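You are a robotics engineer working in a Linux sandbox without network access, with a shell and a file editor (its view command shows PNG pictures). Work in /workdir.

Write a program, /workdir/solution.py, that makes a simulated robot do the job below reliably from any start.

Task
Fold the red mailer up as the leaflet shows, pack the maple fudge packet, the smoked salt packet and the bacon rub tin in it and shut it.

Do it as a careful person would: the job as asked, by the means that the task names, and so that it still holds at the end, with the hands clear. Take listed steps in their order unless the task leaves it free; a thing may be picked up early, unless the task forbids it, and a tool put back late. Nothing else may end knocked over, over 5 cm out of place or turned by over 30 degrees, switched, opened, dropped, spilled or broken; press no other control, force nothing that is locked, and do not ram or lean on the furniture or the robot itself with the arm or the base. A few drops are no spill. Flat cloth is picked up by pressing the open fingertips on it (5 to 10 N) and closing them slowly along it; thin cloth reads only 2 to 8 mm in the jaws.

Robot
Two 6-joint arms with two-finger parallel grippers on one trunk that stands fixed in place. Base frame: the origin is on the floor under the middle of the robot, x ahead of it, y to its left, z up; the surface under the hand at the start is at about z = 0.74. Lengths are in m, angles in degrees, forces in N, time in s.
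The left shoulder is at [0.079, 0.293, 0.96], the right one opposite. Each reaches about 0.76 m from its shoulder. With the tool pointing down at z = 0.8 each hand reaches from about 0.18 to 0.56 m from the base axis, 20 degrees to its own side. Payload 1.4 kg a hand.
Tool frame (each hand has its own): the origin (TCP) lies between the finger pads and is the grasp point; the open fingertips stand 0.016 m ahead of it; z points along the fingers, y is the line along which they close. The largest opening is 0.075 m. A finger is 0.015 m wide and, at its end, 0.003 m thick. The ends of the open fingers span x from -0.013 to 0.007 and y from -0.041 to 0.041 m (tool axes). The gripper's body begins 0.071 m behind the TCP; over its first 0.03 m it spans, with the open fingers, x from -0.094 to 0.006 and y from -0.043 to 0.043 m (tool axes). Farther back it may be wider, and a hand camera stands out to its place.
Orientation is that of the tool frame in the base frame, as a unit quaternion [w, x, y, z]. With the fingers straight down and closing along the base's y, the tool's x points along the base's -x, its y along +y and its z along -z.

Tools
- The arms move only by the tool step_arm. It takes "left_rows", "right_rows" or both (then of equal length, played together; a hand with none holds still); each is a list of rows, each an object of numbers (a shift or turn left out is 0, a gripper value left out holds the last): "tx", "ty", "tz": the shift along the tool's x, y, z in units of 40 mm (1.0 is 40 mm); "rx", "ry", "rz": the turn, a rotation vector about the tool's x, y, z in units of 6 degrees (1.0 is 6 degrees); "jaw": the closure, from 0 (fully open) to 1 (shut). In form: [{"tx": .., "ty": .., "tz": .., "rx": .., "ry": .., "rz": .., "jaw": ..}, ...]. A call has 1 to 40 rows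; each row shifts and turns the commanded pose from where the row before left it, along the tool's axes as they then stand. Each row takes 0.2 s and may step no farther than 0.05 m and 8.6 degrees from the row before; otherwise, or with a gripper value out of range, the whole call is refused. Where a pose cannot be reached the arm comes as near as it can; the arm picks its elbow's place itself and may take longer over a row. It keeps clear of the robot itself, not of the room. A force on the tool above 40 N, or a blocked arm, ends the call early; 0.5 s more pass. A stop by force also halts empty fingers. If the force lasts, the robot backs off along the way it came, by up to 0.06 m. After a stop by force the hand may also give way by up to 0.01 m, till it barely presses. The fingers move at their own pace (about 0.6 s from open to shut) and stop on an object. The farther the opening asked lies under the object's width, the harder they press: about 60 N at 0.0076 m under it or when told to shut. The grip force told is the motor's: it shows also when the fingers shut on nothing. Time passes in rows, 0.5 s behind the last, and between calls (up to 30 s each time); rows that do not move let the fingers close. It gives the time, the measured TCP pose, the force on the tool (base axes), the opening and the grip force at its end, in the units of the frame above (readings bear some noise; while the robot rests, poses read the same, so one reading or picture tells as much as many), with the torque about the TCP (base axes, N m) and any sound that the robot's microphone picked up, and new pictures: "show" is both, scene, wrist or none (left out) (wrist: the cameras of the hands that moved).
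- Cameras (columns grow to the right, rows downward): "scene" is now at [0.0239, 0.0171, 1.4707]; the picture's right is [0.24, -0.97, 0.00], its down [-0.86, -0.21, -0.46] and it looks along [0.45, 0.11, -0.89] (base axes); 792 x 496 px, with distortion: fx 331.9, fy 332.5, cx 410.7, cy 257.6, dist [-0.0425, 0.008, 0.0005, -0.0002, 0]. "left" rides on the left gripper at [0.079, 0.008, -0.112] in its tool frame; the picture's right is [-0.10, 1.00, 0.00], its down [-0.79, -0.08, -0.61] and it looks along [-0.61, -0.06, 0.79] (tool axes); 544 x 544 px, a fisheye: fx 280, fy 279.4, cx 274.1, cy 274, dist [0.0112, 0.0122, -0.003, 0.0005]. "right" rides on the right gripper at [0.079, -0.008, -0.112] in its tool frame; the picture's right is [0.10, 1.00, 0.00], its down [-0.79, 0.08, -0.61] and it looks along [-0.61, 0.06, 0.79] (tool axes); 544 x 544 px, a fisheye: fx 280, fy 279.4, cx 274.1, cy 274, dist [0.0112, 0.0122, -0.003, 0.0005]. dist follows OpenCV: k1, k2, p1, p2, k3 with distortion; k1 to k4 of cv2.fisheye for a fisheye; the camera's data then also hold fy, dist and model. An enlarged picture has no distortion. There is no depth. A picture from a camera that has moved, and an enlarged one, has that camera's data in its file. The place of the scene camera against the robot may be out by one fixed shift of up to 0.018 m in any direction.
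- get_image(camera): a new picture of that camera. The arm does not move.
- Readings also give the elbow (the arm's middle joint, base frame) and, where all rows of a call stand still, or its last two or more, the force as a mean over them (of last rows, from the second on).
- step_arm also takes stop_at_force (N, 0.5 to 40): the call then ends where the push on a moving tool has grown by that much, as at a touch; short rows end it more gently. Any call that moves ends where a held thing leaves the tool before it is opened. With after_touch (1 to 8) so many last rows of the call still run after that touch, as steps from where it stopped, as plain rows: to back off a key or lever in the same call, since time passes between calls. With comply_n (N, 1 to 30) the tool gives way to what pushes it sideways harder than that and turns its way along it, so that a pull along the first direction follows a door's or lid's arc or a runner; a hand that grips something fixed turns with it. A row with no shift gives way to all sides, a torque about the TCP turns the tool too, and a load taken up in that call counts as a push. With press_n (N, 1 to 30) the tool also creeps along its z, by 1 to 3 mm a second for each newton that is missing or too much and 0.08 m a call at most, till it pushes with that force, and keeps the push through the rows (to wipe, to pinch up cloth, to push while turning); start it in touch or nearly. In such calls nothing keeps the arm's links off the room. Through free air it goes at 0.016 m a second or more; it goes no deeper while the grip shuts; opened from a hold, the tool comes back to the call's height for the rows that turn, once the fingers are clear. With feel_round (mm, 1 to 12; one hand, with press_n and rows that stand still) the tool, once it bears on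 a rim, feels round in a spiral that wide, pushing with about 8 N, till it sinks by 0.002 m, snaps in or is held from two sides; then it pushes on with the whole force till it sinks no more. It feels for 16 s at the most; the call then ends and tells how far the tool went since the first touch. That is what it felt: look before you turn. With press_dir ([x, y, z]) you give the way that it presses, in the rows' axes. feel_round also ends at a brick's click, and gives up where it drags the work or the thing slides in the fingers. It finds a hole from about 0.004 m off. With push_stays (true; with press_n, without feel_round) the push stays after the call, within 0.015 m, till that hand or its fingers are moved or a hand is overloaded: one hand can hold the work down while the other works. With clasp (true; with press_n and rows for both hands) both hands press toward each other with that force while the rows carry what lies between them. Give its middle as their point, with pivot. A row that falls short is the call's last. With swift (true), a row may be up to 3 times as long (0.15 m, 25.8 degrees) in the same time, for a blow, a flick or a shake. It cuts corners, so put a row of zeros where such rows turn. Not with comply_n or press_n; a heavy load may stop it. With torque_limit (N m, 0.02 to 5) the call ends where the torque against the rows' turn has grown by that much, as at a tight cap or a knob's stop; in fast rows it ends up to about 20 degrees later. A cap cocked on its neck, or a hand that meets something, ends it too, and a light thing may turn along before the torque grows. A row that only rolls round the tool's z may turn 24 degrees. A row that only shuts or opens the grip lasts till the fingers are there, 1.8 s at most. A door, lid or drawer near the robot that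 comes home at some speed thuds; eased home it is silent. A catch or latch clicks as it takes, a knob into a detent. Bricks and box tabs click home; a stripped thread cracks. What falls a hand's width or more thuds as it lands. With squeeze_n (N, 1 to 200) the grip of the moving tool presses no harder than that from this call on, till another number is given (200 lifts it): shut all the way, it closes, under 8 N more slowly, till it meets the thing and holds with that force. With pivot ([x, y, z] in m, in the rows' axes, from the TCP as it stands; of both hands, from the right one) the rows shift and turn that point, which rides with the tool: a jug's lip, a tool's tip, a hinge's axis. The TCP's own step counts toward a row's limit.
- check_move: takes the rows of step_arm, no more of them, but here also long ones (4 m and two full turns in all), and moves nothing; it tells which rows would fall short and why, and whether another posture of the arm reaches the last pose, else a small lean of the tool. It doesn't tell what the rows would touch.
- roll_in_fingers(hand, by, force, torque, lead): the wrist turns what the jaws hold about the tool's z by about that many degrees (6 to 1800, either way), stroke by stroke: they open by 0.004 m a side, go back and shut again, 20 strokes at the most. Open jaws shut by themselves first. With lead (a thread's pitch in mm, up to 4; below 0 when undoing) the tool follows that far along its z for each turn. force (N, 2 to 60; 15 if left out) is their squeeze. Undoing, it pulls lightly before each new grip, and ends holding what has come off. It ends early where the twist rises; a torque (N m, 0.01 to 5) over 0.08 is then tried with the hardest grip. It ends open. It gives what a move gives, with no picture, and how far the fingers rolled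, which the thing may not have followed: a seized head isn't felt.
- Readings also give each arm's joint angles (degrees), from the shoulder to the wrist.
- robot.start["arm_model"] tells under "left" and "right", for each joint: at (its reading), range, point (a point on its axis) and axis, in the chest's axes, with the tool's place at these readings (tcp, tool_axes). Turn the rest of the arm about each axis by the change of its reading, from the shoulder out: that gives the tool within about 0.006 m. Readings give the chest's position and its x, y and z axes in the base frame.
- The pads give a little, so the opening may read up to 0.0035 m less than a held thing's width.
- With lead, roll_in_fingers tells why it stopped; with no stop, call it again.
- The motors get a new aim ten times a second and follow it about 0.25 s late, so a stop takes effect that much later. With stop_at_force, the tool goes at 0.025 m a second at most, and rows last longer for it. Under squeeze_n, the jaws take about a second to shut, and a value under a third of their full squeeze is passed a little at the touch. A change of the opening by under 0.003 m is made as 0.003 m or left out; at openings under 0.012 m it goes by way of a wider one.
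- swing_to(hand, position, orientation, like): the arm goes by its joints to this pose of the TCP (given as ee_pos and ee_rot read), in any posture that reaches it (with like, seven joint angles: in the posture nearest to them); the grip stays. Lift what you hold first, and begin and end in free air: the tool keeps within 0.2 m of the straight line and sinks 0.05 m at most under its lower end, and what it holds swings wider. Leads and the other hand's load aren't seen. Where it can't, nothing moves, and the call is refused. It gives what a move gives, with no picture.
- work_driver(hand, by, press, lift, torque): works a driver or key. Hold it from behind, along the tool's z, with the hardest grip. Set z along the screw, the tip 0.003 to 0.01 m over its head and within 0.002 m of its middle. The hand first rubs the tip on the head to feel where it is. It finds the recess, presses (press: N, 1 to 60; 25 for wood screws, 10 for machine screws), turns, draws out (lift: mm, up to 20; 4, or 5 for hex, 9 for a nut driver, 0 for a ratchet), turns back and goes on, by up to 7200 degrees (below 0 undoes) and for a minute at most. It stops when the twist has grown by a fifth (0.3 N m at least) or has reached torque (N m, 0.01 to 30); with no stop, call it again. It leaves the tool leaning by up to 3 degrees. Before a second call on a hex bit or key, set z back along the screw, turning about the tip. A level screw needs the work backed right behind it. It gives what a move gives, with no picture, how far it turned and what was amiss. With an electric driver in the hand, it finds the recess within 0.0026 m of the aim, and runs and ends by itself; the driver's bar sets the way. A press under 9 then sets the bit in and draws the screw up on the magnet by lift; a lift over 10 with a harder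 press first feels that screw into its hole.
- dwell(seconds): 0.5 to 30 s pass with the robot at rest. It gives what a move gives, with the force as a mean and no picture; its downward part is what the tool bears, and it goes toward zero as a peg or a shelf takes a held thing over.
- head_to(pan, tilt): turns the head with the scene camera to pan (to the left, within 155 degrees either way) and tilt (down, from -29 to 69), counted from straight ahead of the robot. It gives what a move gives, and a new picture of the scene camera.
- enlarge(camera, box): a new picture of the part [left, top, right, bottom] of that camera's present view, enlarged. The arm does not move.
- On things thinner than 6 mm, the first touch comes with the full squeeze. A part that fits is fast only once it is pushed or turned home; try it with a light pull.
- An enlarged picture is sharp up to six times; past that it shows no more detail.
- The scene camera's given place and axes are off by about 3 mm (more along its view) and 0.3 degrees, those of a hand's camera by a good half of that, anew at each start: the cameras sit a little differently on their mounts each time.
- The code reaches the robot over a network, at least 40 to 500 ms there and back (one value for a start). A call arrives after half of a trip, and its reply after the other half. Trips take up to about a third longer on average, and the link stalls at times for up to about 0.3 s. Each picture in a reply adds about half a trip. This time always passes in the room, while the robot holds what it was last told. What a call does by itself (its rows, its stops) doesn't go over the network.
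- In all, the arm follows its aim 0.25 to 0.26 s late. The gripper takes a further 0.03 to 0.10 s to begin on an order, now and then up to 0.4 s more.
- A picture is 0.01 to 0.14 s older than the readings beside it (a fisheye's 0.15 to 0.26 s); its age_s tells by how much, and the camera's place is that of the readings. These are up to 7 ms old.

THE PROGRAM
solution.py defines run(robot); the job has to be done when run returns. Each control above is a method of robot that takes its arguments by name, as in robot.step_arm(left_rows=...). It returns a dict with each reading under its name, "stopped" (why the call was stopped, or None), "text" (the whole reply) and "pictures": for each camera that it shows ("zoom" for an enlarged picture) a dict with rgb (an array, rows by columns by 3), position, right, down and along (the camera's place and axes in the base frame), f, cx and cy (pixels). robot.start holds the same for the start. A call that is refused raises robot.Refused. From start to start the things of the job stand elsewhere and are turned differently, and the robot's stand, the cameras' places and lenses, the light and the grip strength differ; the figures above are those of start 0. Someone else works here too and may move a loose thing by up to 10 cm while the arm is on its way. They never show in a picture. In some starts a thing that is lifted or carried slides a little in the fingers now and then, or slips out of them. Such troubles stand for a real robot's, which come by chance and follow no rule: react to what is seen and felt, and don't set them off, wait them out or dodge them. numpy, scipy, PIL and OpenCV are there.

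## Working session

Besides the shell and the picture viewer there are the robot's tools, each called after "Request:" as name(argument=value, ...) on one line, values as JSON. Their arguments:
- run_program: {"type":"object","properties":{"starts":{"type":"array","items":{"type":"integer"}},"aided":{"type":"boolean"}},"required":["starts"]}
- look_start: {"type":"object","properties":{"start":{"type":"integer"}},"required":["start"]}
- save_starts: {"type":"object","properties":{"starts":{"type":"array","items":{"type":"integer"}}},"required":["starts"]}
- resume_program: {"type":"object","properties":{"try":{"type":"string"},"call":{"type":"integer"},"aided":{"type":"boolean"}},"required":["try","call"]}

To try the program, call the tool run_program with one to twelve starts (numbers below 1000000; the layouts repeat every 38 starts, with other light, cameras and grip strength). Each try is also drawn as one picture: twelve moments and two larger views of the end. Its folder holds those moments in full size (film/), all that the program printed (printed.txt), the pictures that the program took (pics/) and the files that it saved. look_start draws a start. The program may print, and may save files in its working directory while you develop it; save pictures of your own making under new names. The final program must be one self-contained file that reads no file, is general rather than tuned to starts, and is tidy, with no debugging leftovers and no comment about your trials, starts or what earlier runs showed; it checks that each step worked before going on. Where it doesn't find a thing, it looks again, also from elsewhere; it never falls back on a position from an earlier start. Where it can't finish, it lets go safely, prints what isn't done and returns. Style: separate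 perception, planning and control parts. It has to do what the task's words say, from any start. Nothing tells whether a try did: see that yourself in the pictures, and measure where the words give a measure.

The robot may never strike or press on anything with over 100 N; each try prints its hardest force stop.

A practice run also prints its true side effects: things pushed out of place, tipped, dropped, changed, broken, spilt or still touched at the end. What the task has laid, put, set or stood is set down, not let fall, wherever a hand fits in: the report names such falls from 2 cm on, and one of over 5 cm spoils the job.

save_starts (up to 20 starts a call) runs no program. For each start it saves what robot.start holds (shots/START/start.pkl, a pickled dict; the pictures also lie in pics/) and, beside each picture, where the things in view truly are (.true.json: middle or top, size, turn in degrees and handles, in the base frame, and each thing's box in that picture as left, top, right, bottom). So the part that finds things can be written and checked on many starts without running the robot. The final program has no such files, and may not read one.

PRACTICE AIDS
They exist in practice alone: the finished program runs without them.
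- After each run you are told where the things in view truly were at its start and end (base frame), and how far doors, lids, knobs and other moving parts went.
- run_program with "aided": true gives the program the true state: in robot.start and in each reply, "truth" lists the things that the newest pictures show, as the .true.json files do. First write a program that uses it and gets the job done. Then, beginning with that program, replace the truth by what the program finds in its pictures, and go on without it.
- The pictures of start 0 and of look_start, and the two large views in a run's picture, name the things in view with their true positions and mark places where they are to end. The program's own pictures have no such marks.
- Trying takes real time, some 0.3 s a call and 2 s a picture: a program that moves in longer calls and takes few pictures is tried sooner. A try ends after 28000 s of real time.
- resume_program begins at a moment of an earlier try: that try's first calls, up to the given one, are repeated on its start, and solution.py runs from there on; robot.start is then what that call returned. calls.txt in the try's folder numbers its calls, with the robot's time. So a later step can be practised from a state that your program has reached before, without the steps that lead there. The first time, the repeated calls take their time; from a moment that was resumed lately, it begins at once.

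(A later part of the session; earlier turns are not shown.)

```bash
cd /workdir/dev; cat src/00_head.py src/10_model.py src/20_control.py
```

```text
"""Folds the red mailer, packs the two packets and the tin in it and shuts it.

Lengths are in millimetres, angles in degrees and forces in newtons. The world frame is the
robot's base frame, lifted to the table top. The mailer's frame lies under the middle of its
bottom, with x to the right, y toward the lid and z up. A hand's frame is the tool frame, moved
to the ends of the fingers.
"""
import itertools

import cv2
import numpy as np
from scipy.spatial.transform import Rotation

HANDS = ("left", "right")
TABLE_HEIGHT = 740.0
X, Y, Z = np.eye(3)


class Failure(Exception):
    """A step of the job could not be done."""


# ==========================================================================================
# Geometry
# ==========================================================================================

def vec(*values):
    return np.array(values, float)


def norm(v):
    return float(np.linalg.norm(v))


def unit(v):
    return np.asarray(v, float) / norm(v)


def sin(degrees):
    return np.sin(np.radians(degrees))


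def cos(degrees):
    return np.cos(np.radians(degrees))


def tan(degrees):
    return np.tan(np.radians(degrees))


def wrap(degrees):
    return (degrees + 180.0) % 360.0 - 180.0


def bearing(v):
    return float(np.degrees(np.arctan2(v[1], v[0])))


def cross(a, b):
    return a[..., [1, 2, 0]] * b[..., [2, 0, 1]] - a[..., [2, 0, 1]] * b[..., [1, 2, 0]]


def skew(v):
    return np.array([[0.0, -v[2], v[1]], [v[2], 0.0, -v[0]], [-v[1], v[0], 0.0]])


def rot_exp(w):
    """Rotation matrix of a rotation vector in radians."""
    angle = float(np.sqrt(w[0] * w[0] + w[1] * w[1] + w[2] * w[2]))
    if angle < 1e-12:
        return np.eye(3)
    k = skew(np.asarray(w) / angle)
    return np.eye(3) + np.sin(angle) * k + (1 - np.cos(angle)) * (k @ k)


def rot_log(R):
    """Rotation vector in radians of a rotation matrix."""
    v = np.array([R[2, 1] - R[1, 2], R[0, 2] - R[2, 0], R[1, 0] - R[0, 1]]) / 2
    sine, cosine = norm(v), (np.trace(R) - 1) / 2
    if cosine < -0.99:
        return Rotation.from_matrix(R).as_rotvec()
    return v if sine < 1e-9 else v * np.arctan2(sine, cosine) / sine


def turn(axis, degrees):
    return rot_exp(unit(axis) * np.radians(degrees))


def world_point(metres):
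    """A point given in the robot's base frame, in the world frame."""
    return np.asarray(metres, float) * 1000 - TABLE_HEIGHT * Z


class Pose:
    """A rigid frame: origin p and axes R."""

    def __init__(self, p=(0, 0, 0), R=None):
        self.p = np.asarray(p, float)
        self.R = np.eye(3) if R is None else R

    @staticmethod
    def flat(x, y, yaw):
        return Pose((x, y, 0), turn(Z, yaw))

    @staticmethod
    def hinged(point, axis, degrees):
        """The motion that turns about an axis through a point."""
        R = turn(axis, degrees)
        return Pose(point - R @ point, R)

    @property
    def yaw(self):
        return bearing(self.R[:, 0])

    def __matmul__(self, other):
        return Pose(self.p + self.R @ other.p, self.R @ other.R)

    def __call__(self, points):
        return np.asarray(points, float) @ self.R.T + self.p

    def inverse(self):
        return Pose(-self.R.T @ self.p, self.R.T)

    def shifted(self, shift):
        return Pose(self.p + shift, self.R)

    def nudged(self, twist):
        """Shifted by twist[:3] and turned about its own origin by twist[3:] (radians)."""
        return Pose(self.p + twist[:3], rot_exp(twist[3:]) @ self.R)

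    def twist_to(self, other):
        return np.r_[other.p - self.p, rot_log(other.R @ self.R.T)]


# ==========================================================================================
# Models of the mailer and of the robot
# ==========================================================================================

CARD = 2.6
CREASE_TORQUE = 1.8  # N mm for each mm of a crease that is being bent
LEFT, RIGHT = -1, 1
SIDE_NAME = {LEFT: "left", RIGHT: "right"}


class Panel:
    """A stiff part of the blank: its outline as it lies flat, and the crease that carries it."""

    def __init__(self, parent, hinge, outward, outline):
        self.parent = parent
        self.hinge = vec(*hinge, CARD / 2)
        self.outward = vec(*outward, 0)
        self.axis = cross(self.outward, Z)
        outline = np.array(outline, float)
        if np.sum(outline[:, 0] * np.roll(outline[:, 1], -1) - outline[:, 1] * np.roll(outline[:, 0], -1)) < 0:
            outline = outline[::-1]
        self.outline = np.c_[outline, np.full(len(outline), CARD / 2)]
        self.torque = CREASE_TORQUE * np.ptp(self.outline @ self.axis)


def mailer_panels():
    """The panels of the blank, each after the one that it hangs on."""
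    def across(half):
        return half + [(-x, y) for x, y in half[::-1] if x]

    def along(half):
        return half + [(x, -y) for x, y in half[::-1]]

    panels = {
        "bottom": Panel(None, (0, 0), (1, 0), across([(98.3, -56.5), (98.3, 56.5)])),
        "front wall": Panel("bottom", (0, -56.5), (0, -1), across(
            [(0, -108.5), (6, -110.5), (9.5, -115), (10, -119), (95.3, -119), (95.3, -56.5)])),
        "back wall": Panel("bottom", (0, 56.5), (0, 1), across([(95.3, 56.5), (95.3, 119.6)])),
        "lid": Panel("back wall", (0, 119.6), (0, 1), across([(87.6, 119.6), (87.6, 229.3)])),
        "tuck flap": Panel("lid", (0, 229.3), (0, 1), across(
            [(82.7, 229.3), (82.7, 263), (81, 271.5), (76.3, 278.7), (69, 283.5), (60.7, 285.2)])),
    }
    ear = [(95, 59.5), (143.5, 59.5), (147.5, 63.5), (147.5, 101.7), (122.5, 115.3), (95, 117.3)]
    wing = [(87.3, 121.5), (97, 123), (106, 127.5), (115, 134), (124, 143.5), (141.3, 168),
            (141.3, 203), (87.3, 222)]
    right_half = {
        "front ear": ("front wall", (95, -88), [(x, -y) for x, y in ear]),
        "back ear": ("back wall", (95, 88), ear),
        "outer wall": ("bottom", (98.3, 0), along([(98.3, 58), (161.4, 58)])),
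        "wall top": ("outer wall", (161.4, 0), along([(161.4, 54), (168.1, 54)])),
        "inner wall": ("wall top", (168.1, 0), along([(168.1, 53.7), (230.4, 50.8)])),
        "lid wing": ("lid", (87.3, 175), wing),
    }
    for side, prefix in SIDE_NAME.items():
        for name, (parent, hinge, outline) in right_half.items():
            parent = f"{prefix} {parent}" if parent in right_half else parent
            panels[f"{prefix} {name}"] = Panel(parent, (side * hinge[0], hinge[1]), (side, 0),
                                               [(side * x, y) for x, y in outline])
    return panels


PANELS = mailer_panels()
CREASES = [name for name in PANELS if name != "bottom"]


def part(side, name):
    return f"{SIDE_NAME[side]} {name}"


def fold(angles):
    """For each panel, the motion that takes it from the flat blank to its folded place."""
    motions = {"bottom": Pose()}
    for name in CREASES:
        panel, angle = PANELS[name], angles.get(name, 0.0)
        motions[name] = motions[panel.parent]
        if angle:
            motions[name] = motions[name] @ Pose.hinged(panel.hinge, panel.axis, angle)
    return motions


class Chain:
    """Kinematics of one arm as its motors read it. Joint angles are in radians."""

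    JOINTS = [0, 1, 3, 4, 5, 6]
    FINGER_END = 16.0

    def __init__(self, model, chest):
        self.q0 = np.radians(model["at"])[self.JOINTS]
        self.limits = np.radians(model["range"])[self.JOINTS]
        self.points = chest(np.array(model["point"])[self.JOINTS] * 1000)
        self.axes = np.array([chest.R @ unit(model["axis"][i]) for i in self.JOINTS])
        axes = Rotation.from_matrix(np.array(model["tool_axes"]).T).as_matrix()
        self.hand = chest @ Pose(np.array(model["tcp"]) * 1000, axes) @ Pose(self.FINGER_END * Z)
        self._k = np.array([skew(axis) for axis in self.axes])
        self._kk = self._k @ self._k

    def links(self, q):
        """The hand's pose, and a point on each joint's axis with the axis itself."""
        d = (q - self.q0)[:, None, None]
        turns = np.eye(3) + np.sin(d) * self._k + (1 - np.cos(d)) * self._kk
        R, t = np.eye(3), np.zeros(3)
        axes, points = np.empty((6, 3)), np.empty((6, 3))
        for i in range(6):
            axes[i], points[i] = R @ self.axes[i], R @ self.points[i] + t
            R = R @ turns[i]
            t = points[i] - R @ self.points[i]
        return Pose(t, R) @ self.hand, points, axes

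    def forward(self, q):
        """The hand's pose and its Jacobian."""
        hand, points, axes = self.links(q)
        return hand, np.vstack([cross(axes, hand.p - points).T, axes.T])

    def inverse(self, goal, q, forward=None, margin=0.0):
        """The joint angles that come nearest to the goal from the guess q, and the miss."""
        forward = forward or self.forward
        weight = vec(1, 1, 1, 100, 100, 100)
        low, high = self.limits[:, 0] + margin, self.limits[:, 1] - margin
        q = np.clip(q, low, high)
        for _ in range(40):
            hand, J = forward(q)
            error, J = hand.twist_to(goal) * weight, J * weight[:, None]
            slope = J.T @ error
            J = J * ~((q <= low) & (slope < 0) | (q >= high) & (slope > 0))
            step = np.linalg.solve(J.T @ J + (10 + 2 * norm(error)) * np.eye(6), J.T @ error)
            size = np.abs(step).max()
            if size < 2e-5:
                break
            q = np.clip(q + step * min(1.0, 0.4 / size), low, high)
        return q, norm(error)

    def guess(self, goal):
        """An elbow-up posture from which the inverse kinematics find the goal."""
        azimuth = np.radians(bearing(goal.p - self.points[0]))
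        if self.axes[0][2] < 0:
            azimuth = -azimuth
        return np.r_[azimuth, np.radians([40, 85, 55, 90, 0])]


# ==========================================================================================
# Control
# ==========================================================================================

OPEN = 75.0


class Blocked(Failure):
    """The robot ended a motion early."""


class Way:
    """A point of a hand's path: its pose, its opening, and the force and torque that it is to exert."""

    def __init__(self, pose, force=(0, 0, 0), width=None, torque=(0, 0, 0)):
        self.pose, self.width = pose, width
        self.force, self.torque = np.asarray(force, float), np.asarray(torque, float)

    @property
    def load(self):
        return np.r_[self.force, self.torque]

    def seen_from(self, frame):
        """The same way, given in the frame in which `frame` places this one's."""
        return Way(frame @ self.pose, frame.R @ self.force, self.width, frame.R @ self.torque)


class Arm:
    """One arm. It turns paths into rows that allow for its soft and sticky joints."""

    STIFFNESS = vec(80, 80, 80, 10, 10, 10) * 1000
    DEAD_BAND = np.radians([0.35, 1.5, 0.95, 0.8, 0.8, 0.8])
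    LIMIT_MARGIN, MOST_BEND = np.radians(2.0), np.radians(13.5)
    STAND_CORNER = vec(150, 153)
    FINGER_SPHERES = [(0, 1.5, -6, 8), (-4, 3, -17, 12), (-11, 4, -33, 18), (-6, 8, -55, 17), (-34, 8, -58, 22),
                      (-12, 10, -76, 21), (-42, 10, -78, 21), (-72, 10, -80, 21)]
    GRIPPER_SPHERES = [(x, y, -102, 27) for x in (-16, -44, -72) for y in (-22, 22)] + [
        (-44, 0, -135, 36), (-44, 0, -170, 36), (15, 0, -138, 15), (38, 0, -138, 15), (60, 0, -138, 15),
        (89, 0, -140, 24)]

    def __init__(self, name, start):
        self.name = name
        chest = Pose(world_point(start["chest position"]), np.array(start["chest axes"]).T)
        self.chain = Chain(start["arm_model"][name], chest)
        self.joint_offsets, self.stand = np.zeros(6), Pose()
        self.bands = np.array([self.DEAD_BAND, self.DEAD_BAND])
        self.read(start)
        self.restart()
        self.width_sent = self.width

    def read(self, reply):
        w, x, y, z = reply[f"{self.name}_ee_rot"]
        tool = Pose(world_point(reply[f"{self.name}_ee_pos"]), Rotation.from_quat([x, y, z, w]).as_matrix())
        self.reading = tool @ Pose(Chain.FINGER_END * Z)
        joints = np.radians(reply[f"{self.name}_joint angles"])[Chain.JOINTS]
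        self.q = self.chain.inverse(self.reading, joints)[0]
        self.width = reply[f"{self.name}_width"] * 1000
        self.sensed_force = np.array(reply[f"{self.name}_contact_force"], float)

    def restart(self):
        """Take the pose that is read as the one that is commanded."""
        self.aim, self.aim_q, self.goal_q = self.reading, self.q, self.q
        self.heading, self.load = np.zeros(6), np.zeros(6)

    def fell_short(self):
        """The robot has changed the command: reckon it from where the joints have got to."""
        self.goal_q, self.load = self.q, np.zeros(6)
        self.aim_q = self.q + self.heading * self.DEAD_BAND
        self.aim = self.chain.forward(self.aim_q)[0]

    def forward(self, q):
        """The hand's true pose at these joint readings, and its Jacobian."""
        hand, J = self.chain.forward(q + self.joint_offsets)
        return self.stand @ hand, J

    @property
    def pose(self):
        return self.forward(self.q)[0]

    @property
    def goal(self):
        return self.forward(self.goal_q)[0]

    def solve(self, pose, q=None):
        """Joint readings for a true pose, and by how much they miss it."""
        return self.chain.inverse(pose, self.chain.guess(pose) if q is None else q, self.forward, self.LIMIT_MARGIN)

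    def spheres(self, q=None, width=None, upper_arm=True):
        """Centres and radii of spheres that cover the arm and its gripper."""
        hand, points, axes = self.chain.links((self.q if q is None else q) + self.joint_offsets)
        half = (self.width if width is None else width) / 2
        gripper = [(x, side * (half + y), z, r) for side in (-1, 1) for x, y, z, r in self.FINGER_SPHERES]
        gripper = np.array(gripper + self.GRIPPER_SPHERES)
        motor = points[4] + 30 * axes[4] * np.sign((points[4] - points[5]) @ axes[4])
        centres, radii = [hand(gripper[:, :3]), motor], [gripper[:, 3], [38]]
        for joint, count, radius in ((1, 6 * upper_arm, 50), (2, 7, 44), (3, 2, 40), (4, 2, 38)):
            centres.append(np.linspace(points[joint], points[joint + 1], count))
            radii.append(np.full(count, radius))
        return self.stand(np.vstack(centres)), np.concatenate(radii)

    def bend(self, q, load):
        """How far a load at the hand bends each joint."""
        return self.chain.forward(q)[1].T @ load / self.STIFFNESS

    def ease(self, ways, least=0.0):
        """How far the ways stay from the arm's limits, in about degrees; no use going on under `least`."""
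        ease, q = 30.0, None
        for way in ways:
            q, miss = self.solve(way.pose, q)
            joints, (low, high) = np.degrees(q), np.degrees(self.chain.limits).T
            centres, radii = self.spheres(q, way.width, upper_arm=False)
            plate = np.hypot(*np.maximum(centres[:, [0, 2]] - self.STAND_CORNER, 0).T) - radii
            spare = np.degrees(self.MOST_BEND - np.abs(self.bend(q, way.load)).max())
            ease = min(ease, (joints - low).min() - 2, (high - joints).min() - 2, (joints[2] - 22) / 2, 146 - joints[2],
                       80 - abs(joints[4] - 90), plate.min() / 2, 4 * spare + 6, 30 - 30 * miss)
            if ease < least:
                break
        return ease

    def rows_along(self, ways, step, swing):
        """Rows for straight lines from way to way, at most `step` mm and `swing` degrees each."""
        rows, pose, load, width = [], self.goal, self.load, self.width_sent
        for way in ways:
            twist, end_width = pose.twist_to(way.pose), width if way.width is None else way.width
            count = int(max(norm(twist[:3]) / step, np.degrees(norm(twist[3:])) / swing,
                            norm(way.force - load[:3]) / 5, abs(end_width - width) / 25) + 0.99) or 1
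            for share in np.arange(1, count + 1) / count:
                q = self.solve(pose.nudged(twist * share), self.goal_q)[0]
                rows += self._rows_to(q, load + (way.load - load) * share)
                self._set_width(rows[-1], width + (end_width - width) * share, share == 1)
            pose, load, width = way.pose, way.load, end_width
        return rows

    def rows_by_joints(self, ways, step, swing):
        """Rows for a journey through free air, on which the joints turn evenly."""
        rows = []
        for way in ways:
            first, last = self.goal_q, self.solve(way.pose)[0]
            shift = norm(way.pose.p - self.goal.p)
            count = int(max(shift / step, np.degrees(np.abs(last - first).max()) / swing)) + 1
            begin = len(rows)
            for share in np.arange(1, count + 1) / count:
                rows += self._rows_to(first + (last - first) * share, way.load)
            if way.width is not None:
                self._set_width(rows[begin], way.width, True)
        return rows

    def _set_width(self, row, width, exact):
        if abs(width - self.width_sent) > (0.01 if exact else 3.5):
            self.width_sent = width
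            row["jaw"] = float(np.clip(1 - width / OPEN, 0, 1))

    def _rows_to(self, q, load):
        """Aim beyond q by the joints' dead bands and by what the load bends them."""
        self.heading = np.clip(self.heading + (q - self.goal_q) / np.radians(0.15), -1, 1)
        self.goal_q, self.load = q, load
        bend = self.bend(q, load)
        bend *= min(1.0, self.MOST_BEND / (np.abs(bend).max() + 1e-9))
        aim_q = q + bend + self.heading * np.where(self.heading > 0, *self.bands)
        self.aim_q = np.clip(aim_q, *self.chain.limits.T)
        aim = self.chain.forward(self.aim_q)[0]
        to_tool = Pose(-Chain.FINGER_END * Z)
        change = (self.aim @ to_tool).inverse() @ aim @ to_tool
        self.aim = aim
        spin = rot_log(change.R)
        count = int(max(norm(change.p) / 49, np.degrees(norm(spin)) / 8.5)) + 1
        rows = []
        for i in range(count):
            shift = rot_exp(spin * i / count).T @ change.p
            values = np.r_[shift / 40, np.degrees(spin) / 6] / count
            rows.append(dict(zip(("tx", "ty", "tz", "rx", "ry", "rz"), values.tolist())))
        return rows

    def learn_dead_bands(self):
        """At rest in free air, each joint trails its aim by its dead band."""
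        trail = (self.aim_q - self.q) * self.heading
        for i in np.flatnonzero(np.abs(self.heading) == 1):
            band = self.bands[int(self.heading[i] < 0)]
            band[i] += 0.6 * (np.clip(trail[i], 0.2 * self.DEAD_BAND[i], 2 * self.DEAD_BAND[i]) - band[i])


class Body:
    """The robot: moves the two arms together and keeps their readings."""

    def __init__(self, robot):
        self.robot = robot
        self.arms = {name: Arm(name, robot.start) for name in HANDS}
        self.heard = ""

    def move(self, paths, step=12.0, swing=5.0, rest=1, **options):
        """Lead each hand in straight lines along its ways, then rest for some rows."""
        rows = {hand: self.arms[hand].rows_along(ways, step, swing) for hand, ways in paths.items()}
        self._play(rows, rest, **options)

    def travel(self, paths, step=35.0, swing=7.0, rest=2):
        """Take each hand through free air to its ways."""
        self._play({hand: self.arms[hand].rows_by_joints(ways, step, swing) for hand, ways in paths.items()}, rest)
        if rest >= 2:
            for hand in paths:
                self.arms[hand].learn_dead_bands()

    def wait(self, seconds):
        self._note(self.robot.dwell(seconds=seconds))

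    def _play(self, rows, rest, **options):
        count = max(map(len, rows.values())) + rest
        rows = {hand: own + [{}] * (count - len(own)) for hand, own in rows.items()}
        for first in range(0, count, 40):
            reply = self.robot.step_arm(**{f"{hand}_rows": own[first:first + 40] for hand, own in rows.items()},
                                        **options)
            self._note(reply)
            if reply["stopped"]:
                for hand in rows:
                    self.arms[hand].restart()
                raise Blocked(reply["stopped"])
            for hand in rows:
                if f"{hand} hand out of reach" in reply["text"]:
                    self.arms[hand].fell_short()
                    raise Blocked(f"the {hand} hand fell short")

    def _note(self, reply):
        self.heard += reply["text"]
        for arm in self.arms.values():
            arm.read(reply)
```

```bash
cd /workdir/dev; cat src/30_vision.py src/35_sight.py
```

```text
# ==========================================================================================
# Perception: pictures, and the fit of the mailer's model to them
# ==========================================================================================

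RED = 0.23


class Picture:
    """One picture with its lens, and the camera's place as the robot gives it."""

    def __init__(self, camera, data):
        self.camera, self.data = camera, data
        self.given = Pose(world_point(data["position"]), np.stack([data["right"], data["down"], data["along"]], 1))
        self.pose = self.given
        self.focal = vec(data["f"], data.get("fy", data["f"]))
        self.centre = vec(data["cx"], data["cy"])
        self.rgb = cv2.GaussianBlur(data["rgb"].astype(np.float32), (0, 0), 0.8)
        self.size = vec(*self.rgb.shape[1::-1])
        total = self.rgb.sum(2)
        self.redness = (self.rgb[..., 0] - self.rgb[..., 1]) / (total + 15)
        self.shade = np.log(total + 15)

    def project(self, points):
        local = (points - self.pose.p) @ self.pose.R
        radius, depth = np.hypot(local[..., 0], local[..., 1]) + 1e-9, local[..., 2]
        k = self.data.get("dist", np.zeros(4))
        if self.data.get("model") == "fisheye":
            angle = np.arctan2(radius, depth)
            scale = angle * np.polyval([k[3], k[2], k[1], k[0], 1], angle ** 2) / radius
        else:
            depth = np.maximum(depth, 1.0)
            scale = np.polyval([k[1], k[0], 1], np.minimum(radius / depth, 2) ** 2) / depth
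        return local[..., :2] * scale[..., None] * self.focal + self.centre

    def contains(self, pixels, margin=3):
        inside = ((pixels > margin) & (pixels < self.size - 1 - margin)).all(-1)
        if self.data.get("model") == "fisheye":
            inside &= np.linalg.norm(pixels - self.centre, axis=-1) < 1.07 * self.focal[0]
        return inside

    @staticmethod
    def sample(image, pixels):
        pixels = pixels.astype(np.float32)
        return cv2.remap(image, pixels[..., 0], pixels[..., 1], cv2.INTER_LINEAR, borderMode=cv2.BORDER_REPLICATE)


def inside_outline(points, outline):
    """Which of the points lie inside the polygon, going by x and y."""
    a, b = outline, np.roll(outline, -1, 0)
    x, y = points[:, None, 0], points[:, None, 1]
    crossing = a[:, 0] + (y - a[:, 1]) * (b[:, 0] - a[:, 0]) / (b[:, 1] - a[:, 1] + 1e-9)
    return (((a[:, 1] > y) != (b[:, 1] > y)) & (x < crossing)).sum(1) % 2 == 1


def first_hits(eye, rays, places):
    """How far each ray goes till it meets a panel, and that panel's normal."""
    distance, normal = np.full(len(rays), np.inf), np.zeros_like(rays)
    for name, place in places.items():
        outline = PANELS[name].outline
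        origin, local = place.inverse()(eye), rays @ place.R
        reach = (CARD / 2 - origin[2]) / (local[:, 2] + 1e-12)
        points = origin + local * reach[:, None]
        near = (points[:, :2] > outline[:, :2].min(0)) & (points[:, :2] < outline[:, :2].max(0))
        hit = np.flatnonzero(near.all(1) & (reach > 0) & (reach < distance))
        hit = hit[inside_outline(points[hit], outline)]
        distance[hit], normal[hit] = reach[hit], place.R[:, 2]
    return distance, normal


def hidden_by(spheres, eye, points):
    """Which of the points the eye cannot see for the spheres."""
    centres, radii = spheres
    distance = np.linalg.norm(points - eye, axis=1)
    along = (points - eye) / distance[:, None] @ (centres - eye).T
    off = np.sum((centres - eye) ** 2, 1) - along ** 2
    around_eye = np.linalg.norm(centres - eye, axis=1) < radii + 20
    return ((off < radii ** 2) & (along > 0) & (along < distance[:, None]) & ~around_eye).any(1)


def outline_samples(outline, spacing=4.0):
    """Points along a polygon's sides, clear of its corners, and the outward normals there."""
    points, normals = [], []
    for a, b in zip(outline, np.roll(outline, -1, 0)):
        count = int(norm(b - a) / spacing) - 1
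        if count > 0:
            points += list(np.linspace(a, b, count + 2)[1:-1])
            normals += [unit(cross(b - a, Z))] * count
    return np.array(points), np.array(normals)


EDGE_SAMPLES = {name: outline_samples(panel.outline) for name, panel in PANELS.items()}


class Edges:
    """The points on the panels' edges that a picture should show."""

    def __init__(self, picture, places, spheres, names=PANELS):
        eye = picture.pose.p
        points = np.vstack([places[name](EDGE_SAMPLES[name][0]) for name in names])
        outward = np.vstack([EDGE_SAMPLES[name][1] @ places[name].R.T for name in names])
        counts = [len(EDGE_SAMPLES[name][0]) for name in names]
        normal = np.repeat([places[name].R[:, 2] for name in names], counts, 0)
        panel = np.repeat(list(names), counts)

        distance = np.linalg.norm(points - eye, axis=1)
        rays = (points - eye) / distance[:, None]
        away = cross(rays, cross(outward, normal))
        facing = np.linalg.norm(away, axis=1)
        away *= (np.sign(np.sum(away * outward, 1)) / (facing + 1e-9))[:, None]
        rim = normal * np.sign(np.sum(normal * away, 1))[:, None] * CARD / 2
        beside = points + rim + 2.5 * away - eye
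        behind, behind_normal = first_hits(eye, beside / np.linalg.norm(beside, axis=1)[:, None], places)
        on_red = np.isfinite(behind)
        same_face = (np.abs(np.sum(behind_normal * normal, 1)) > 0.8) & (behind < distance + 14)
        seen = (first_hits(eye, rays, places)[0] > distance - 5) & (behind > distance - 12) & ~same_face
        points = points + rim * ~on_red[:, None]
        seen &= (facing > 0.3) & picture.contains(picture.project(points), 6) & ~hidden_by(spheres, eye, points)

        self.points, self.on_red, self.panel = points[seen], on_red[seen], panel[seen]
        self.pixels = picture.project(self.points)
        slopes = np.stack([picture.project(self.points + 0.05 * axis) - self.pixels for axis in (X, Y, Z)], 2) / 0.05
        along = np.einsum("nij,nj->ni", slopes, cross(outward, normal)[seen])
        across = along[:, ::-1] * [1, -1] / (np.linalg.norm(along, axis=1)[:, None] + 1e-12)
        self.across = across * np.sign(np.einsum("ni,nij,nj->n", across, slopes, away[seen]))[:, None]
        self.gradient = np.einsum("ni,nij->nj", self.across, slopes)
        self.scale = np.linalg.norm(self.gradient, axis=1)

    def responses(self, picture, reach):
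        """How well an edge of the expected kind shows at offsets across each point's edge."""
        offsets = np.arange(-reach - 3, reach + 3.1, 0.5)
        pixels = self.pixels[:, None] + offsets[:, None] * self.across[:, None]
        redness, shade = picture.sample(picture.redness, pixels), picture.sample(picture.shade, pixels)
        inner, outer = redness[:, :-12] > RED, redness[:, 12:] > RED
        rim = (redness[:, 4:-8] - redness[:, 8:-4]) * (inner & ~outer) / 0.15
        step = np.abs(shade[:, 4:-8] - shade[:, 8:-4]) * (inner & outer) / 0.15
        response = np.where(self.on_red[:, None], step, rim) * picture.contains(pixels[:, 6:-6])
        return offsets[6:-6], response

    def find(self, picture, reach):
        """For each point the offset of the best edge within its reach, and whether there is one."""
        offsets, response = self.responses(picture, int(reach.max()) + 1)
        peak = np.zeros_like(response, bool)
        peak[:, 1:-1] = (response[:, 1:-1] >= response[:, :-2]) & (response[:, 1:-1] > response[:, 2:])
        nearness = np.exp(-0.5 * (offsets / reach[:, None]) ** 2) * (np.abs(offsets) <= reach[:, None])
        score = np.sqrt(np.clip(response, 0, 2)) * nearness * (peak & (response > 0.35))
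        rows, best = np.arange(len(score)), np.clip(score.argmax(1), 1, len(offsets) - 2)
        before, at, after = (response[rows, best + i] for i in (-1, 0, 1))
        fraction = np.clip(0.5 * (before - after) / np.minimum(before - 2 * at + after, -1e-6), -1, 1)
        return offsets[best] + 0.5 * fraction, score.max(1) > 0


class Tracker:
    """One estimate of the mailer's place and creases and of the errors of cameras and arms.

    The state holds, in millimetres and radians: the mailer's x, y and yaw; its crease angles;
    the scene camera's error; for each arm the offsets of its joints, of its stand and of its
    camera; and the play in the joints of the arm that took the newest picture.
    """

    PLACE, SCENE, PLAY = slice(0, 3), slice(19, 25), slice(61, 67)
    CREASE = {name: 3 + i for i, name in enumerate(CREASES)}
    JOINTS = {"left": slice(25, 31), "right": slice(43, 49)}
    STAND = {"left": slice(31, 37), "right": slice(49, 55)}
    MOUNT = {"left": slice(37, 43), "right": slice(55, 61)}
    PLAY_SPREAD = np.radians(0.12)
    STAND_PIVOT = vec(400, 0, 0)
    ENOUGH = 0.55

    def __init__(self, arms):
        self.arms = arms
        arm = np.r_[[np.radians(1.8)] * 6, [1.5] * 3, [0.004] * 3, [1.2] * 3, [0.003] * 3]
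        spread = np.r_[100, 100, 1, [0.01] * len(CREASES), [9] * 3, [0.006] * 3, arm, arm, [self.PLAY_SPREAD] * 6]
        self.state, self.cover = np.zeros(len(spread)), np.diag(spread ** 2)

    @property
    def place(self):
        x, y, yaw = self.state[self.PLACE]
        return Pose.flat(x, y, np.degrees(yaw))

    @property
    def angles(self):
        return {name: float(np.degrees(self.state[i])) for name, i in self.CREASE.items()}

    def spread(self, crease):
        return float(np.degrees(np.sqrt(self.cover[self.CREASE[crease], self.CREASE[crease]])))

    def panel_places(self, angles=None):
        place = self.place
        return {name: place @ motion for name, motion in fold(angles or self.angles).items()}

    def spheres(self):
        centres, radii = zip(*(arm.spheres() for arm in self.arms.values()))
        return np.vstack(centres), np.concatenate(radii)

    def _forget(self, index, value, spread):
        self.cover[index, :] = self.cover[:, index] = 0
        self.state[index], self.cover[index, index] = value, spread ** 2

    def expect_place(self, place, shift, swing):
        for i, (value, spread) in enumerate(zip((*place.p[:2], np.radians(place.yaw)),
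                                                (shift, shift, np.radians(swing)))):
            self._forget(i, value, spread)

    def expect_angle(self, crease, angle, spread):
        self._forget(self.CREASE[crease], np.radians(angle), np.radians(spread))

    def loosen(self, shift=2.0, swing=1.0, bend=1.0):
        """Allow for small motions since the last picture."""
        self.cover[:19, :19] += np.diag(np.r_[shift, shift, np.radians(swing), [np.radians(bend)] * 16] ** 2)

    def place_camera(self, picture):
        """Set the picture's camera, and the arms, to where the estimate has them."""
        for hand, arm in self.arms.items():
            arm.joint_offsets = self.state[self.JOINTS[hand]].copy()
            arm.stand = Pose(self.STAND_PIVOT).nudged(self.state[self.STAND[hand]]) @ Pose(-self.STAND_PIVOT)
        if picture.camera == "scene":
            picture.pose = picture.given.nudged(self.state[self.SCENE])
        else:
            arm = self.arms[picture.camera]
            mount = arm.reading.inverse() @ picture.given @ Pose().nudged(self.state[self.MOUNT[arm.name]])
            picture.pose = arm.forward(arm.q + self.state[self.PLAY])[0] @ mount

    def _jacobian(self, picture, edges, places):
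        """How each edge point's offset in the picture changes with the state."""
        g, points = edges.gradient, edges.points
        H = np.zeros((len(points), len(self.state)))

        def about(pivot):
            return cross(points - pivot, g)

        H[:, :2], H[:, 2] = g[:, :2], about(self.place.p)[:, 2]
        carried = {name: edges.panel == name for name in PANELS}
        for name in CREASES[::-1]:
            panel, place = PANELS[name], places[name]
            H[:, self.CREASE[name]] = about(place(panel.hinge)) @ (place.R @ panel.axis) * carried[name]
            carried[panel.parent] = carried[panel.parent] | carried[name]
        if picture.camera == "scene":
            H[:, self.SCENE] = -np.c_[g, about(picture.pose.p)]
            return H
        hand, arm = picture.camera, self.arms[picture.camera]
        _, pivots, axes = arm.chain.links(arm.q + arm.joint_offsets)
        H[:, self.JOINTS[hand]] = H[:, self.PLAY] = -np.stack([about(p) @ a for p, a in zip(pivots, axes)], 1)
        H[:, self.STAND[hand]] = -np.c_[g, about(self.STAND_PIVOT)]
        H[:, self.MOUNT[hand]] = -np.c_[g @ picture.pose.R, about(picture.pose.p) @ picture.pose.R]
        return H

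    def fit(self, picture):
        """Fit the estimate to a picture. Gives the share of the expected edges that it shows.

        The estimate stays as it was where too few of them are found.
        """
        for index in range(self.PLAY.start, self.PLAY.stop):
            self._forget(index, 0.0, self.PLAY_SPREAD)
        prior, information = self.state.copy(), np.linalg.inv(self.cover)
        spheres, share = self.spheres(), 0.0
        for trust in (2.5, 1.6, 1.0, 0.5, 0.25, 0.1, 0.0):
            self.place_camera(picture)
            places = self.panel_places()
            edges = Edges(picture, places, spheres)
            if len(edges.points) < 40:
                share = 0.0
                break
            H = self._jacobian(picture, edges, places)
            noise = np.hypot(0.5, np.where(edges.on_red, 1.2, 0.4) * edges.scale)
            reach = np.clip(trust * np.sqrt(np.sum(H @ self.cover * H, 1)) + 2.5 * noise, 2, 50)
            offsets, found = edges.find(picture, reach)
            step = np.zeros(len(prior))
            for width in (1.0, 0.7, 0.5, 0.35, 0.3):
                misfit = (offsets - H @ step) / np.maximum(width * reach, noise)
                weight = found / (1 + misfit ** 2) ** 2 / (3 * noise) ** 2
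                posterior = information + (H.T * weight) @ H
                step = np.linalg.solve(posterior, H.T @ (weight * offsets) + information @ (prior - self.state))
            self.state = self.state + step
            share = float(np.mean((found & (np.abs(offsets - H @ step) < 2 * noise))[~edges.on_red]))
        if share > self.ENOUGH:
            self.cover = np.linalg.inv(posterior)
        else:
            self.state = prior
        self.state[self.PLAY] = 0
        self.place_camera(picture)
        return share


class TopView:
    """A grid on the table's plane; its rows run along x and its columns along y."""

    CELL = 4.0
    ORIGIN = vec(-100, -800)
    SHAPE = (290, 400)

    @classmethod
    def points(cls, height=0.0):
        rows, columns = np.indices(cls.SHAPE)
        return np.dstack([cls.ORIGIN[0] + cls.CELL * rows, cls.ORIGIN[1] + cls.CELL * columns,
                          np.full(cls.SHAPE, height)])

    @classmethod
    def mask(cls, polygons):
        mask = np.zeros(cls.SHAPE, np.uint8)
        for polygon in polygons:
            corners = (polygon[:, :2] - cls.ORIGIN) / cls.CELL
            cv2.fillPoly(mask, [np.round(corners[:, ::-1] * 16).astype(np.int32)], 1, shift=4)
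        return mask

    @classmethod
    def seen(cls, picture, spheres, height=0.0):
        """Which cells the picture shows, clear of the arms."""
        points = cls.points(height)
        hidden = hidden_by(spheres, picture.pose.p, points[::2, ::2].reshape(-1, 3))
        hidden = hidden.reshape(cls.SHAPE[0] // 2, -1).repeat(2, 0).repeat(2, 1)
        return picture.contains(picture.project(points)) & ~hidden


def disc(radius):
    return cv2.getStructuringElement(cv2.MORPH_ELLIPSE, (2 * radius + 1, 2 * radius + 1))


def match_mailer(picture, spheres, angles, around, swings):
    """Where the mailer's outline, turned by one of the swings, best fits the red in a picture."""
    eye = picture.pose.p
    red = picture.sample(picture.redness, picture.project(TopView.points())) > RED
    evidence = (np.where(red, 1, -1) * TopView.seen(picture, spheres)).astype(np.float32)
    outlines = [motion(PANELS[name].outline) for name, motion in fold(angles).items()]
    best = (-1.0, around)
    for swing in swings:
        place = Pose.flat(*around.p[:2], around.yaw + swing)
        corners = [place(outline) for outline in outlines]
        inside = TopView.mask([eye + (c - eye) * (eye[2] / (eye[2] - c[:, 2:])) for c in corners])
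        inside = cv2.morphologyEx(inside, cv2.MORPH_CLOSE, disc(1))
        fringe = cv2.dilate(inside, disc(5))
        left, top, width, height = cv2.boundingRect(fringe)
        template = (2.0 * inside - fringe)[top:top + height, left:left + width].astype(np.float32)
        scores = cv2.matchTemplate(evidence, template, cv2.TM_CCORR) / fringe.sum()
        _, score, _, (column, row) = cv2.minMaxLoc(scores)
        if score > best[0]:
            best = (score, place.shifted(TopView.CELL * vec(row - top, column - left, 0)))
    return best


class Sight:
    """Takes the pictures and keeps the estimate of the mailer up to date."""

    def __init__(self, robot, arms):
        self.robot, self.tracker = robot, Tracker(arms)
        self.overview = None

    def picture(self, camera):
        picture = Picture(camera, self.robot.get_image(camera=camera)["pictures"][camera])
        self.tracker.place_camera(picture)
        if camera == "scene":
            self.overview = picture
        return picture

    def close_up(self, points, margin=10):
        """An enlarged picture of the scene around these points."""
        self.tracker.place_camera(self.overview)
        pixels, size = self.overview.project(points), self.overview.size
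        low, high = pixels.min(0) - margin, pixels.max(0) + margin
        half = size / 2 * np.clip(((high - low) / size).max(), 1 / 6, 1)
        middle = np.clip((low + high) / 2, half, size - half)
        box = [int(v) for v in (*(middle - half), *(middle + half))]
        picture = Picture("scene", self.robot.enlarge(camera="scene", box=box)["pictures"]["zoom"])
        self.tracker.place_camera(picture)
        return picture

    def mailer_picture(self):
        places = self.tracker.panel_places()
        return self.close_up(np.vstack([place(PANELS[name].outline) for name, place in places.items()]))

    def find_mailer(self):
        """Search the whole table for the mailer as it is folded now."""
        picture, tracker = self.picture("scene"), self.tracker
        spheres, place = tracker.spheres(), Pose.flat(400, 0, 0)
        for swings in (np.arange(0, 360, 6), np.arange(-6, 7, 2), np.arange(-2, 3)):
            score, place = match_mailer(picture, spheres, tracker.angles, place, swings)
        if score < 0.3:
            return False
        tracker.expect_place(place, 10, 3)
        return tracker.fit(picture) > Tracker.ENOUGH and tracker.fit(self.mailer_picture()) > Tracker.ENOUGH

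    def look(self, camera, shift=2.0, swing=1.0):
        """Refine the estimate with one picture; search anew if the mailer is not where it was."""
        self.tracker.loosen(shift, swing)
        picture = self.mailer_picture() if camera == "scene" else self.picture(camera)
        if self.tracker.fit(picture) > Tracker.ENOUGH:
            return True
        return self.find_mailer() and (camera == "scene" or self.tracker.fit(picture) > Tracker.ENOUGH)
```

```bash
cd /workdir/dev; cat src/40_paths.py src/50_job.py
```

```text
# ==========================================================================================
# Planning: paths of the hands in the mailer's frame
# ==========================================================================================

def stance(side, inward, forward, camera):
    """Axes of a hand that comes from one side and points down, leaning inward and toward the lid.

    The bearing of its camera is counted from straight outward toward the lid.
    """
    z = unit(vec(-side * tan(inward), tan(forward), -1))
    x = vec(side * cos(camera), sin(camera), 0)
    x = unit(x - Z * (x @ z) / z[2])
    return np.stack([x, cross(z, x), z], 1)


def finger_edges():
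    """Points on the long edges of one finger, whose inner face lies at y = 0."""
    back = np.arange(0, 60.1, 0.5)
    slant, thickness = np.interp(back, [0, 27, 60], [-5.5, -28, -56]), np.interp(back, [0, 27, 60], [3, 7, 19])
    return np.vstack([np.c_[x + 0 * back, y + 0 * back, -back] for x in (6.5, slant) for y in (0, thickness)])


FINGER = finger_edges()
SHUT_FINGERS = np.vstack([FINGER, FINGER * [1, -1, 1]])


def one_finger(R, toward, width):
    """The edges of that finger of an open hand which lies toward a direction, and its end."""
    flip = vec(1, np.sign(R[:, 1] @ toward), 1)
    return (FINGER + width / 2 * Y) * flip, width / 2 * Y * flip


def standing_on(point, R):
    """The pose in which the lowest corner of the fingers' ends touches the height of a point."""
    return Pose(point - Z * (SHUT_FINGERS @ R[2]).min(), R)


def push(name, angles, spot, R, sense=1, finger=(SHUT_FINGERS, np.zeros(3)), crease=None):
    """The way in which a fingertip bears on a spot of a panel and bends a crease.

    With sense 1 the finger is on the panel's outer face and folds it up, with -1 on its inner face.
    """
    motions, (edges, end) = fold(angles), finger
    motion, crease = motions[name], crease or name
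    spot = vec(*spot, CARD / 2)
    local = (edges - end) @ R.T @ motion.R + spot
    depth = (sense * (local[inside_outline(local, PANELS[name].outline), 2] - CARD / 2)).max() + CARD / 2
    normal = sense * motion.R[:, 2]
    lever = (spot - PANELS[crease].hinge) @ PANELS[crease].outward
    return Way(Pose(motion(spot) - depth * normal - R @ end, R), normal * PANELS[crease].torque / lever)


def steps(first, last, size):
    """Values from first to last, at most `size` apart."""
    return np.linspace(first, last, int(abs(last - first) / size + 0.999) + 1)


def between(keys, at):
    """Interpolates in a table that maps numbers to tuples."""
    return [float(np.interp(at, list(keys), column)) for column in zip(*keys.values())]


def slack(way, shift=(0, 0, 0), width=None):
    """The same way without its force, and shifted."""
    return Way(way.pose.shifted(np.asarray(shift, float)), width=way.width if width is None else width)


class FrontGrip:
    """Ways of a hand that closes across the front wall, at some x and with some lean along it."""

    DEPTH, LEAST_HOLD, HINGE = 62.5, 22.0, PANELS["front wall"].hinge

    def __init__(self, side, x, lean, camera):
        self.side, self.x, self.R = side, x, stance(camera, lean, 0, 0)
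        self.corner = -(FINGER[:, [0, 2]] @ self.R[2, [0, 2]]).min()

    def bite(self, roll, span=OPEN, down=0.0, forward=0.0, lift=0.0, width=None):
        """One fingertip bears on the bottom; the other, `span` from it, lifts the wall by its edge."""
        rolled = turn(-X, roll - 2)
        tip, half = vec(self.x, -49, CARD + self.corner), rolled @ Y * span / 2
        near, far = vec(0, forward, -down), rolled @ Z * lift
        return Way(Pose(tip - half, rolled @ self.R), near + far, width, cross(half, near - far))

    def climb(self, first, roll, down):
        """The fingers close on the slanting wall and right it, one sliding up its inner face."""
        held, rolled, ways = self.DEPTH * sin(first), turn(-X, roll), []
        for width in steps(self.DEPTH * cos(first), np.sqrt(max(self.LEAST_HOLD ** 2 - held ** 2, 0)), 5):
            angle = np.degrees(np.arctan2(held, width))
            offset = vec(self.x, width / 2 - self.DEPTH * cos(angle), self.DEPTH * sin(angle) + 1 + self.corner - held)
            ways.append(Way(Pose(self.HINGE + rolled @ offset, rolled @ self.R), -down * Z, max(width - 2, 0),
                            cross(rolled @ Y * width / 2, -down * Z) - X * PANELS["front wall"].torque))
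        return ways

    def pinch(self, angle, down=0.0, width=None, height=24.0):
        """The fingers lie along the wall, their ends at some height on it."""
        rolled = turn(-X, angle - 90)
        torque = -X * PANELS["front wall"].torque * (angle > 95)
        return Way(Pose(self.HINGE + rolled @ vec(self.x, 0, height), rolled @ self.R), -down * Z, width, torque)


def front_grips():
    return [FrontGrip(*option) for option in itertools.product((LEFT, RIGHT), (-70, -32, 32, 70), (0, 15, 30), (-1, 1))]


def easiest(arms, options, ways_of):
    """The option whose ways lie farthest from the limits of the arm on its side, and that ease."""
    best, most = None, -np.inf
    for option in options:
        ease = arms[SIDE_NAME[option.side]].ease(ways_of(option), most)
        if ease > most:
            best, most = option, ease
    return best, most


def route(first, last):
    """Places of the mailer on its way from one to another."""
    twist = first.twist_to(last)
    count = int(max(norm(twist[:3]) / 40, np.degrees(norm(twist[3:])) / 12)) + 2
    return [first.nudged(twist * share) for share in np.linspace(0, 1, count)]


def farthest_carry(arms, places, favourite):
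    """The grip on the front wall that takes the mailer farthest along these places, and those it gets to."""
    for count in range(len(places), 1, -1):
        def ways_of(grip):
            return [grip.pinch(90, width=2).seen_from(place) for place in places[:count]] + [
                grip.pinch(90, width=OPEN, height=90).seen_from(place) for place in (places[0], places[count - 1])]

        for grips in ([favourite], front_grips()):
            grip, ease = easiest(arms, grips, ways_of)
            if ease > (2 if count > 2 else -3):
                return grip, places[:count]
    raise Failure("no hand reaches the front wall")


class Hands:
    """Moves the hands in the mailer's frame, and holds the mailer with one of them."""

    def __init__(self, robot):
        self.body = Body(robot)
        self.sight = Sight(robot, self.body.arms)
        self.tracker = self.sight.tracker

    def arm(self, side):
        return self.body.arms[SIDE_NAME[side]]

    def _in_world(self, paths):
        return {SIDE_NAME[side]: [way.seen_from(self.tracker.place) for way in ways] for side, ways in paths.items()}

    def move(self, side, ways, **pace):
        self.body.move(self._in_world({side: ways}), **pace)

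    def travel(self, paths):
        self.body.travel(self._in_world(paths))

    def goal(self, side):
        """Where a hand was sent last."""
        return Way(self.tracker.place.inverse() @ self.arm(side).goal)

    def look(self, side, shift=2.0, swing=1.0):
        self.sight.look(SIDE_NAME[side], shift, swing)

    def stand_by(self, *sides):
        """Take hands aside, where they leave the view of the table free."""
        self.body.travel({SIDE_NAME[side]: [Way(Pose((290, -side * 400, 210), turn(Z, -90) @ stance(side, 10, 0, -60)))]
                          for side in sides})

    def come_to(self, side, way):
        """Take a hand to a way in free air, and there correct its place by its own camera."""
        self.travel({side: [way]})
        self.look(side)

    def withdraw(self, side, *shifts, width=None):
        """Ease off and leave along these shifts."""
        here = self.goal(side)
        ways = [slack(here, width=width)] + [slack(here, shift) for shift in np.cumsum(shifts, 0)]
        self.move(side, ways, step=18, rest=0)

    def press(self, side, spot, R, force, width=0):
        """Hold the flat card down with the fingertips."""
        touch = Way(standing_on(vec(*spot, CARD), R), width=width)
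        self.travel({side: [slack(touch, 110 * Z)]})
        self.move(side, [slack(touch, 40 * Z)], step=20, rest=2)
        self.look(side)
        self.move(side, [slack(touch, 8 * Z), touch, Way(touch.pose, -force * Z)], step=8)

    def pinch(self, grip):
        """Take the front wall between the fingers."""
        side = grip.side
        self.come_to(side, grip.pinch(90, width=70, height=95))
        self.move(side, [grip.pinch(90, height=55), grip.pinch(90)], rest=2)
        self.move(side, [grip.pinch(90, width=0)], rest=3)
        if self.arm(side).width < 1:
            raise Failure("the front wall is not between the fingers")

    def let_go(self, grip):
        """Open the fingers on the front wall and lift the hand."""
        self.move(grip.side, [grip.pinch(90), grip.pinch(90, width=60)], rest=1)
        self.withdraw(grip.side, 75 * Z)


class Job:
    MAIN_GRIP = FrontGrip(RIGHT, 32, 32, RIGHT)

    def __init__(self, robot):
        self.robot, self.hands = robot, Hands(robot)
        self.body, self.sight, self.tracker = self.hands.body, self.hands.sight, self.hands.tracker

    def angle(self, crease):
        return self.tracker.angles[crease]

    def survey(self):
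        self.robot.head_to(pan=0, tilt=62)
        self.hands.stand_by(LEFT, RIGHT)
        if not self.sight.find_mailer():
            raise Failure("the mailer was not found")

    def raise_front_wall(self):
        """Work the flat front wall up with one hand, in bites that each take a deeper hold of it."""
        hands, roll, down, forward = self.hands, 28, 23, 7

        def ways_of(grip):
            ways = [grip.pinch(90 + roll, 6, 0, 35), grip.bite(0, OPEN, down, forward, width=OPEN),
                    grip.bite(roll, 66, down, 2, 5.5, 66), grip.pinch(90, 0, OPEN, 90)]
            return [way.seen_from(self.tracker.place) for way in ways]

        grip, ease = easiest(self.body.arms, front_grips(), ways_of)
        side = grip.side
        hands.come_to(side, slack(grip.bite(0), 90 * Z, OPEN))
        for _ in range(6):
            hands.move(side, [slack(grip.bite(0), (25 + self.angle("front wall") / 2) * Z, OPEN)], rest=2)
            hands.look(side)
            first = self.angle("front wall")
            self.note(f"bite {first:.1f}")
            if first > 45:
                hands.withdraw(side, 50 * Z)
                return
            span = 66 * cos(first)
            hands.move(side, [slack(grip.bite(0), 6 * Z), grip.bite(0), grip.bite(0, OPEN, down, 0, -2)], step=8, rest=2)
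            hands.move(side, [grip.bite(0, span + 2, down, forward, -1, span - 8)], rest=4, squeeze_n=18)
            hands.move(side, [grip.bite(angle, span, down, forward * (1 - angle / 40), min(5.5, 2 * angle))
                              for angle in (1, 2, 3.5, 6, 9, 13, 18, 23, roll)])
            climb = grip.climb(first, roll, 14) if first > 5 else []
            if climb:
                hands.move(side, climb, rest=2, squeeze_n=200)
            self.body.wait(3)
            hands.move(side, [slack(way, width=min(way.width + 30, OPEN)) for way in climb[::-2]]
                       + [grip.bite(angle, width=OPEN) for angle in (24, 12, 2)], step=20, rest=0, squeeze_n=200)
            self.tracker.expect_angle("front wall", float(np.interp(first, [0, 10, 21], [10, 25, 62])), 9)
        raise Failure("the front wall could not be raised")

    def shift_mailer(self, goal, last_grip):
        """Slide the mailer by its front wall to a place. It ends held with the last grip."""
        hands = self.hands
        for _ in range(5):
            grip, places = farthest_carry(self.body.arms, route(self.tracker.place, goal), last_grip)
            hands.pinch(grip)
            ways = [slack(grip.pinch(90), 6 * Z).seen_from(place) for place in places]
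            self.body.move({SIDE_NAME[grip.side]: ways + [grip.pinch(90).seen_from(places[-1])]}, step=16, swing=4, rest=2)
            self.tracker.expect_place(places[-1], 6, 3)
            self.note(f"carried {grip.side} {grip.x} {len(places)}")
            if grip is last_grip and norm(places[-1].twist_to(goal)) < 1e-3:
                return
            hands.let_go(grip)
            hands.stand_by(grip.side)
            self.sight.look("scene")
        raise Failure("the mailer could not be brought to its place")

    def crease_front_wall(self):
        """With the front wall in the main grip, bend it well past upright so that it stays up."""
        grip = self.MAIN_GRIP
        self.hands.move(RIGHT, [grip.pinch(angle, 6) for angle in steps(90, 146, 8)], rest=2)
        self.note("overbent")
        self.body.wait(8)
        self.hands.move(RIGHT, [grip.pinch(angle, 3) for angle in (130, 115, 100, 90)], swing=7, rest=2)
        self.tracker.expect_angle("front wall", 90, 3)

    def start_back_wall(self):
        """With the front wall in the main grip, tip the bottom up while the other hand holds the back wall."""
        hands, grip = self.hands, self.MAIN_GRIP
        hands.press(LEFT, (-66, 74), stance(LEFT, 30, 0, 0), 19)

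        def tipped(angle, lift):
            way = grip.pinch(90 - angle / 6, -lift)
            return way.seen_from(Pose.hinged(PANELS["back wall"].hinge, -X, angle))

        hands.move(RIGHT, [tipped(angle, 3) for angle in steps(0, 34, 6)], rest=2)
        self.note("tipped")
        self.body.wait(6)
        hands.move(RIGHT, [tipped(angle, 0) for angle in (24, 12)], rest=0)
        hands.withdraw(LEFT, 50 * Z, 60 * Z - 50 * X)
        hands.let_go(grip)
        self.tracker.expect_angle("back wall", 12, 5)

    def lift_back_wall(self):
        """Wedge a finger under the lid's wing and lift it, while the other hand holds the bottom."""
        hands, last = self.hands, 86
        hands.press(LEFT, (-45, -4), stance(LEFT, 15, 15, 0), 18)

        def way(angle):
            R = stance(RIGHT, *between({13: (54, 0, -90), 30: (58, -5, -90), 60: (58, -20, -90)}, angle))
            return push("right lid wing", {"back wall": angle}, (118, 186), R, crease="back wall")

        floor = standing_on(vec(118, 188, 1), way(0).pose.R)
        hands.come_to(RIGHT, Way(floor.shifted(50 * X + 50 * Z), width=0))
        self.note(f"wedge {self.angle('back wall'):.1f}")
        hands.move(RIGHT, [Way(floor.shifted(45 * X + 10 * Z)), Way(floor.shifted(35 * X + 2 * Z)), Way(floor, -2 * X)]
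                   + [way(angle) for angle in steps(16, last, 7)], step=9, rest=2)
        self.note("lifted")
        self.body.wait(6)
        hands.move(RIGHT, [slack(way(angle)) for angle in steps(last, 42, 15)], step=16, rest=0)
        hands.withdraw(RIGHT, 50 * X, 80 * Z + 20 * X)
        hands.withdraw(LEFT, 80 * Z, 40 * Z - 80 * X)
        self.tracker.expect_angle("back wall", 50, 6)

    def crease_back_wall(self):
        """Push the lid over till the back wall is well past upright, while the other hand holds a side."""
        hands, last = self.hands, 146
        hands.press(LEFT, (-200, 10), stance(LEFT, 20, 15, -70), 22)

        def way(angle):
            y, *lean = between({85: (262, 45, 0, -90), 100: (206, 35, -15, -90), 120: (172, 25, -15, -90),
                                146: (156, 20, -10, -90)}, angle)
            return push("tuck flap" if y > 229 else "lid", {"back wall": angle}, (25, y), stance(RIGHT, *lean),
                        crease="back wall")

        first = self.angle("back wall")
        begin = slack(way(first), -18 * unit(way(first).force), 0)
        hands.come_to(RIGHT, slack(begin, 50 * Z + 20 * X))
        hands.move(RIGHT, [begin] + [way(angle) for angle in steps(first, last, 6)], step=12, rest=2)
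        self.note("pushed")
        self.body.wait(8)
        hands.move(RIGHT, [slack(way(angle)) for angle in steps(last, 78, 12)], step=18, rest=0)
        hands.withdraw(RIGHT, 50 * Z + 30 * X)
        hands.withdraw(LEFT, 90 * Z)
        self.tracker.expect_angle("back wall", 86, 6)
```

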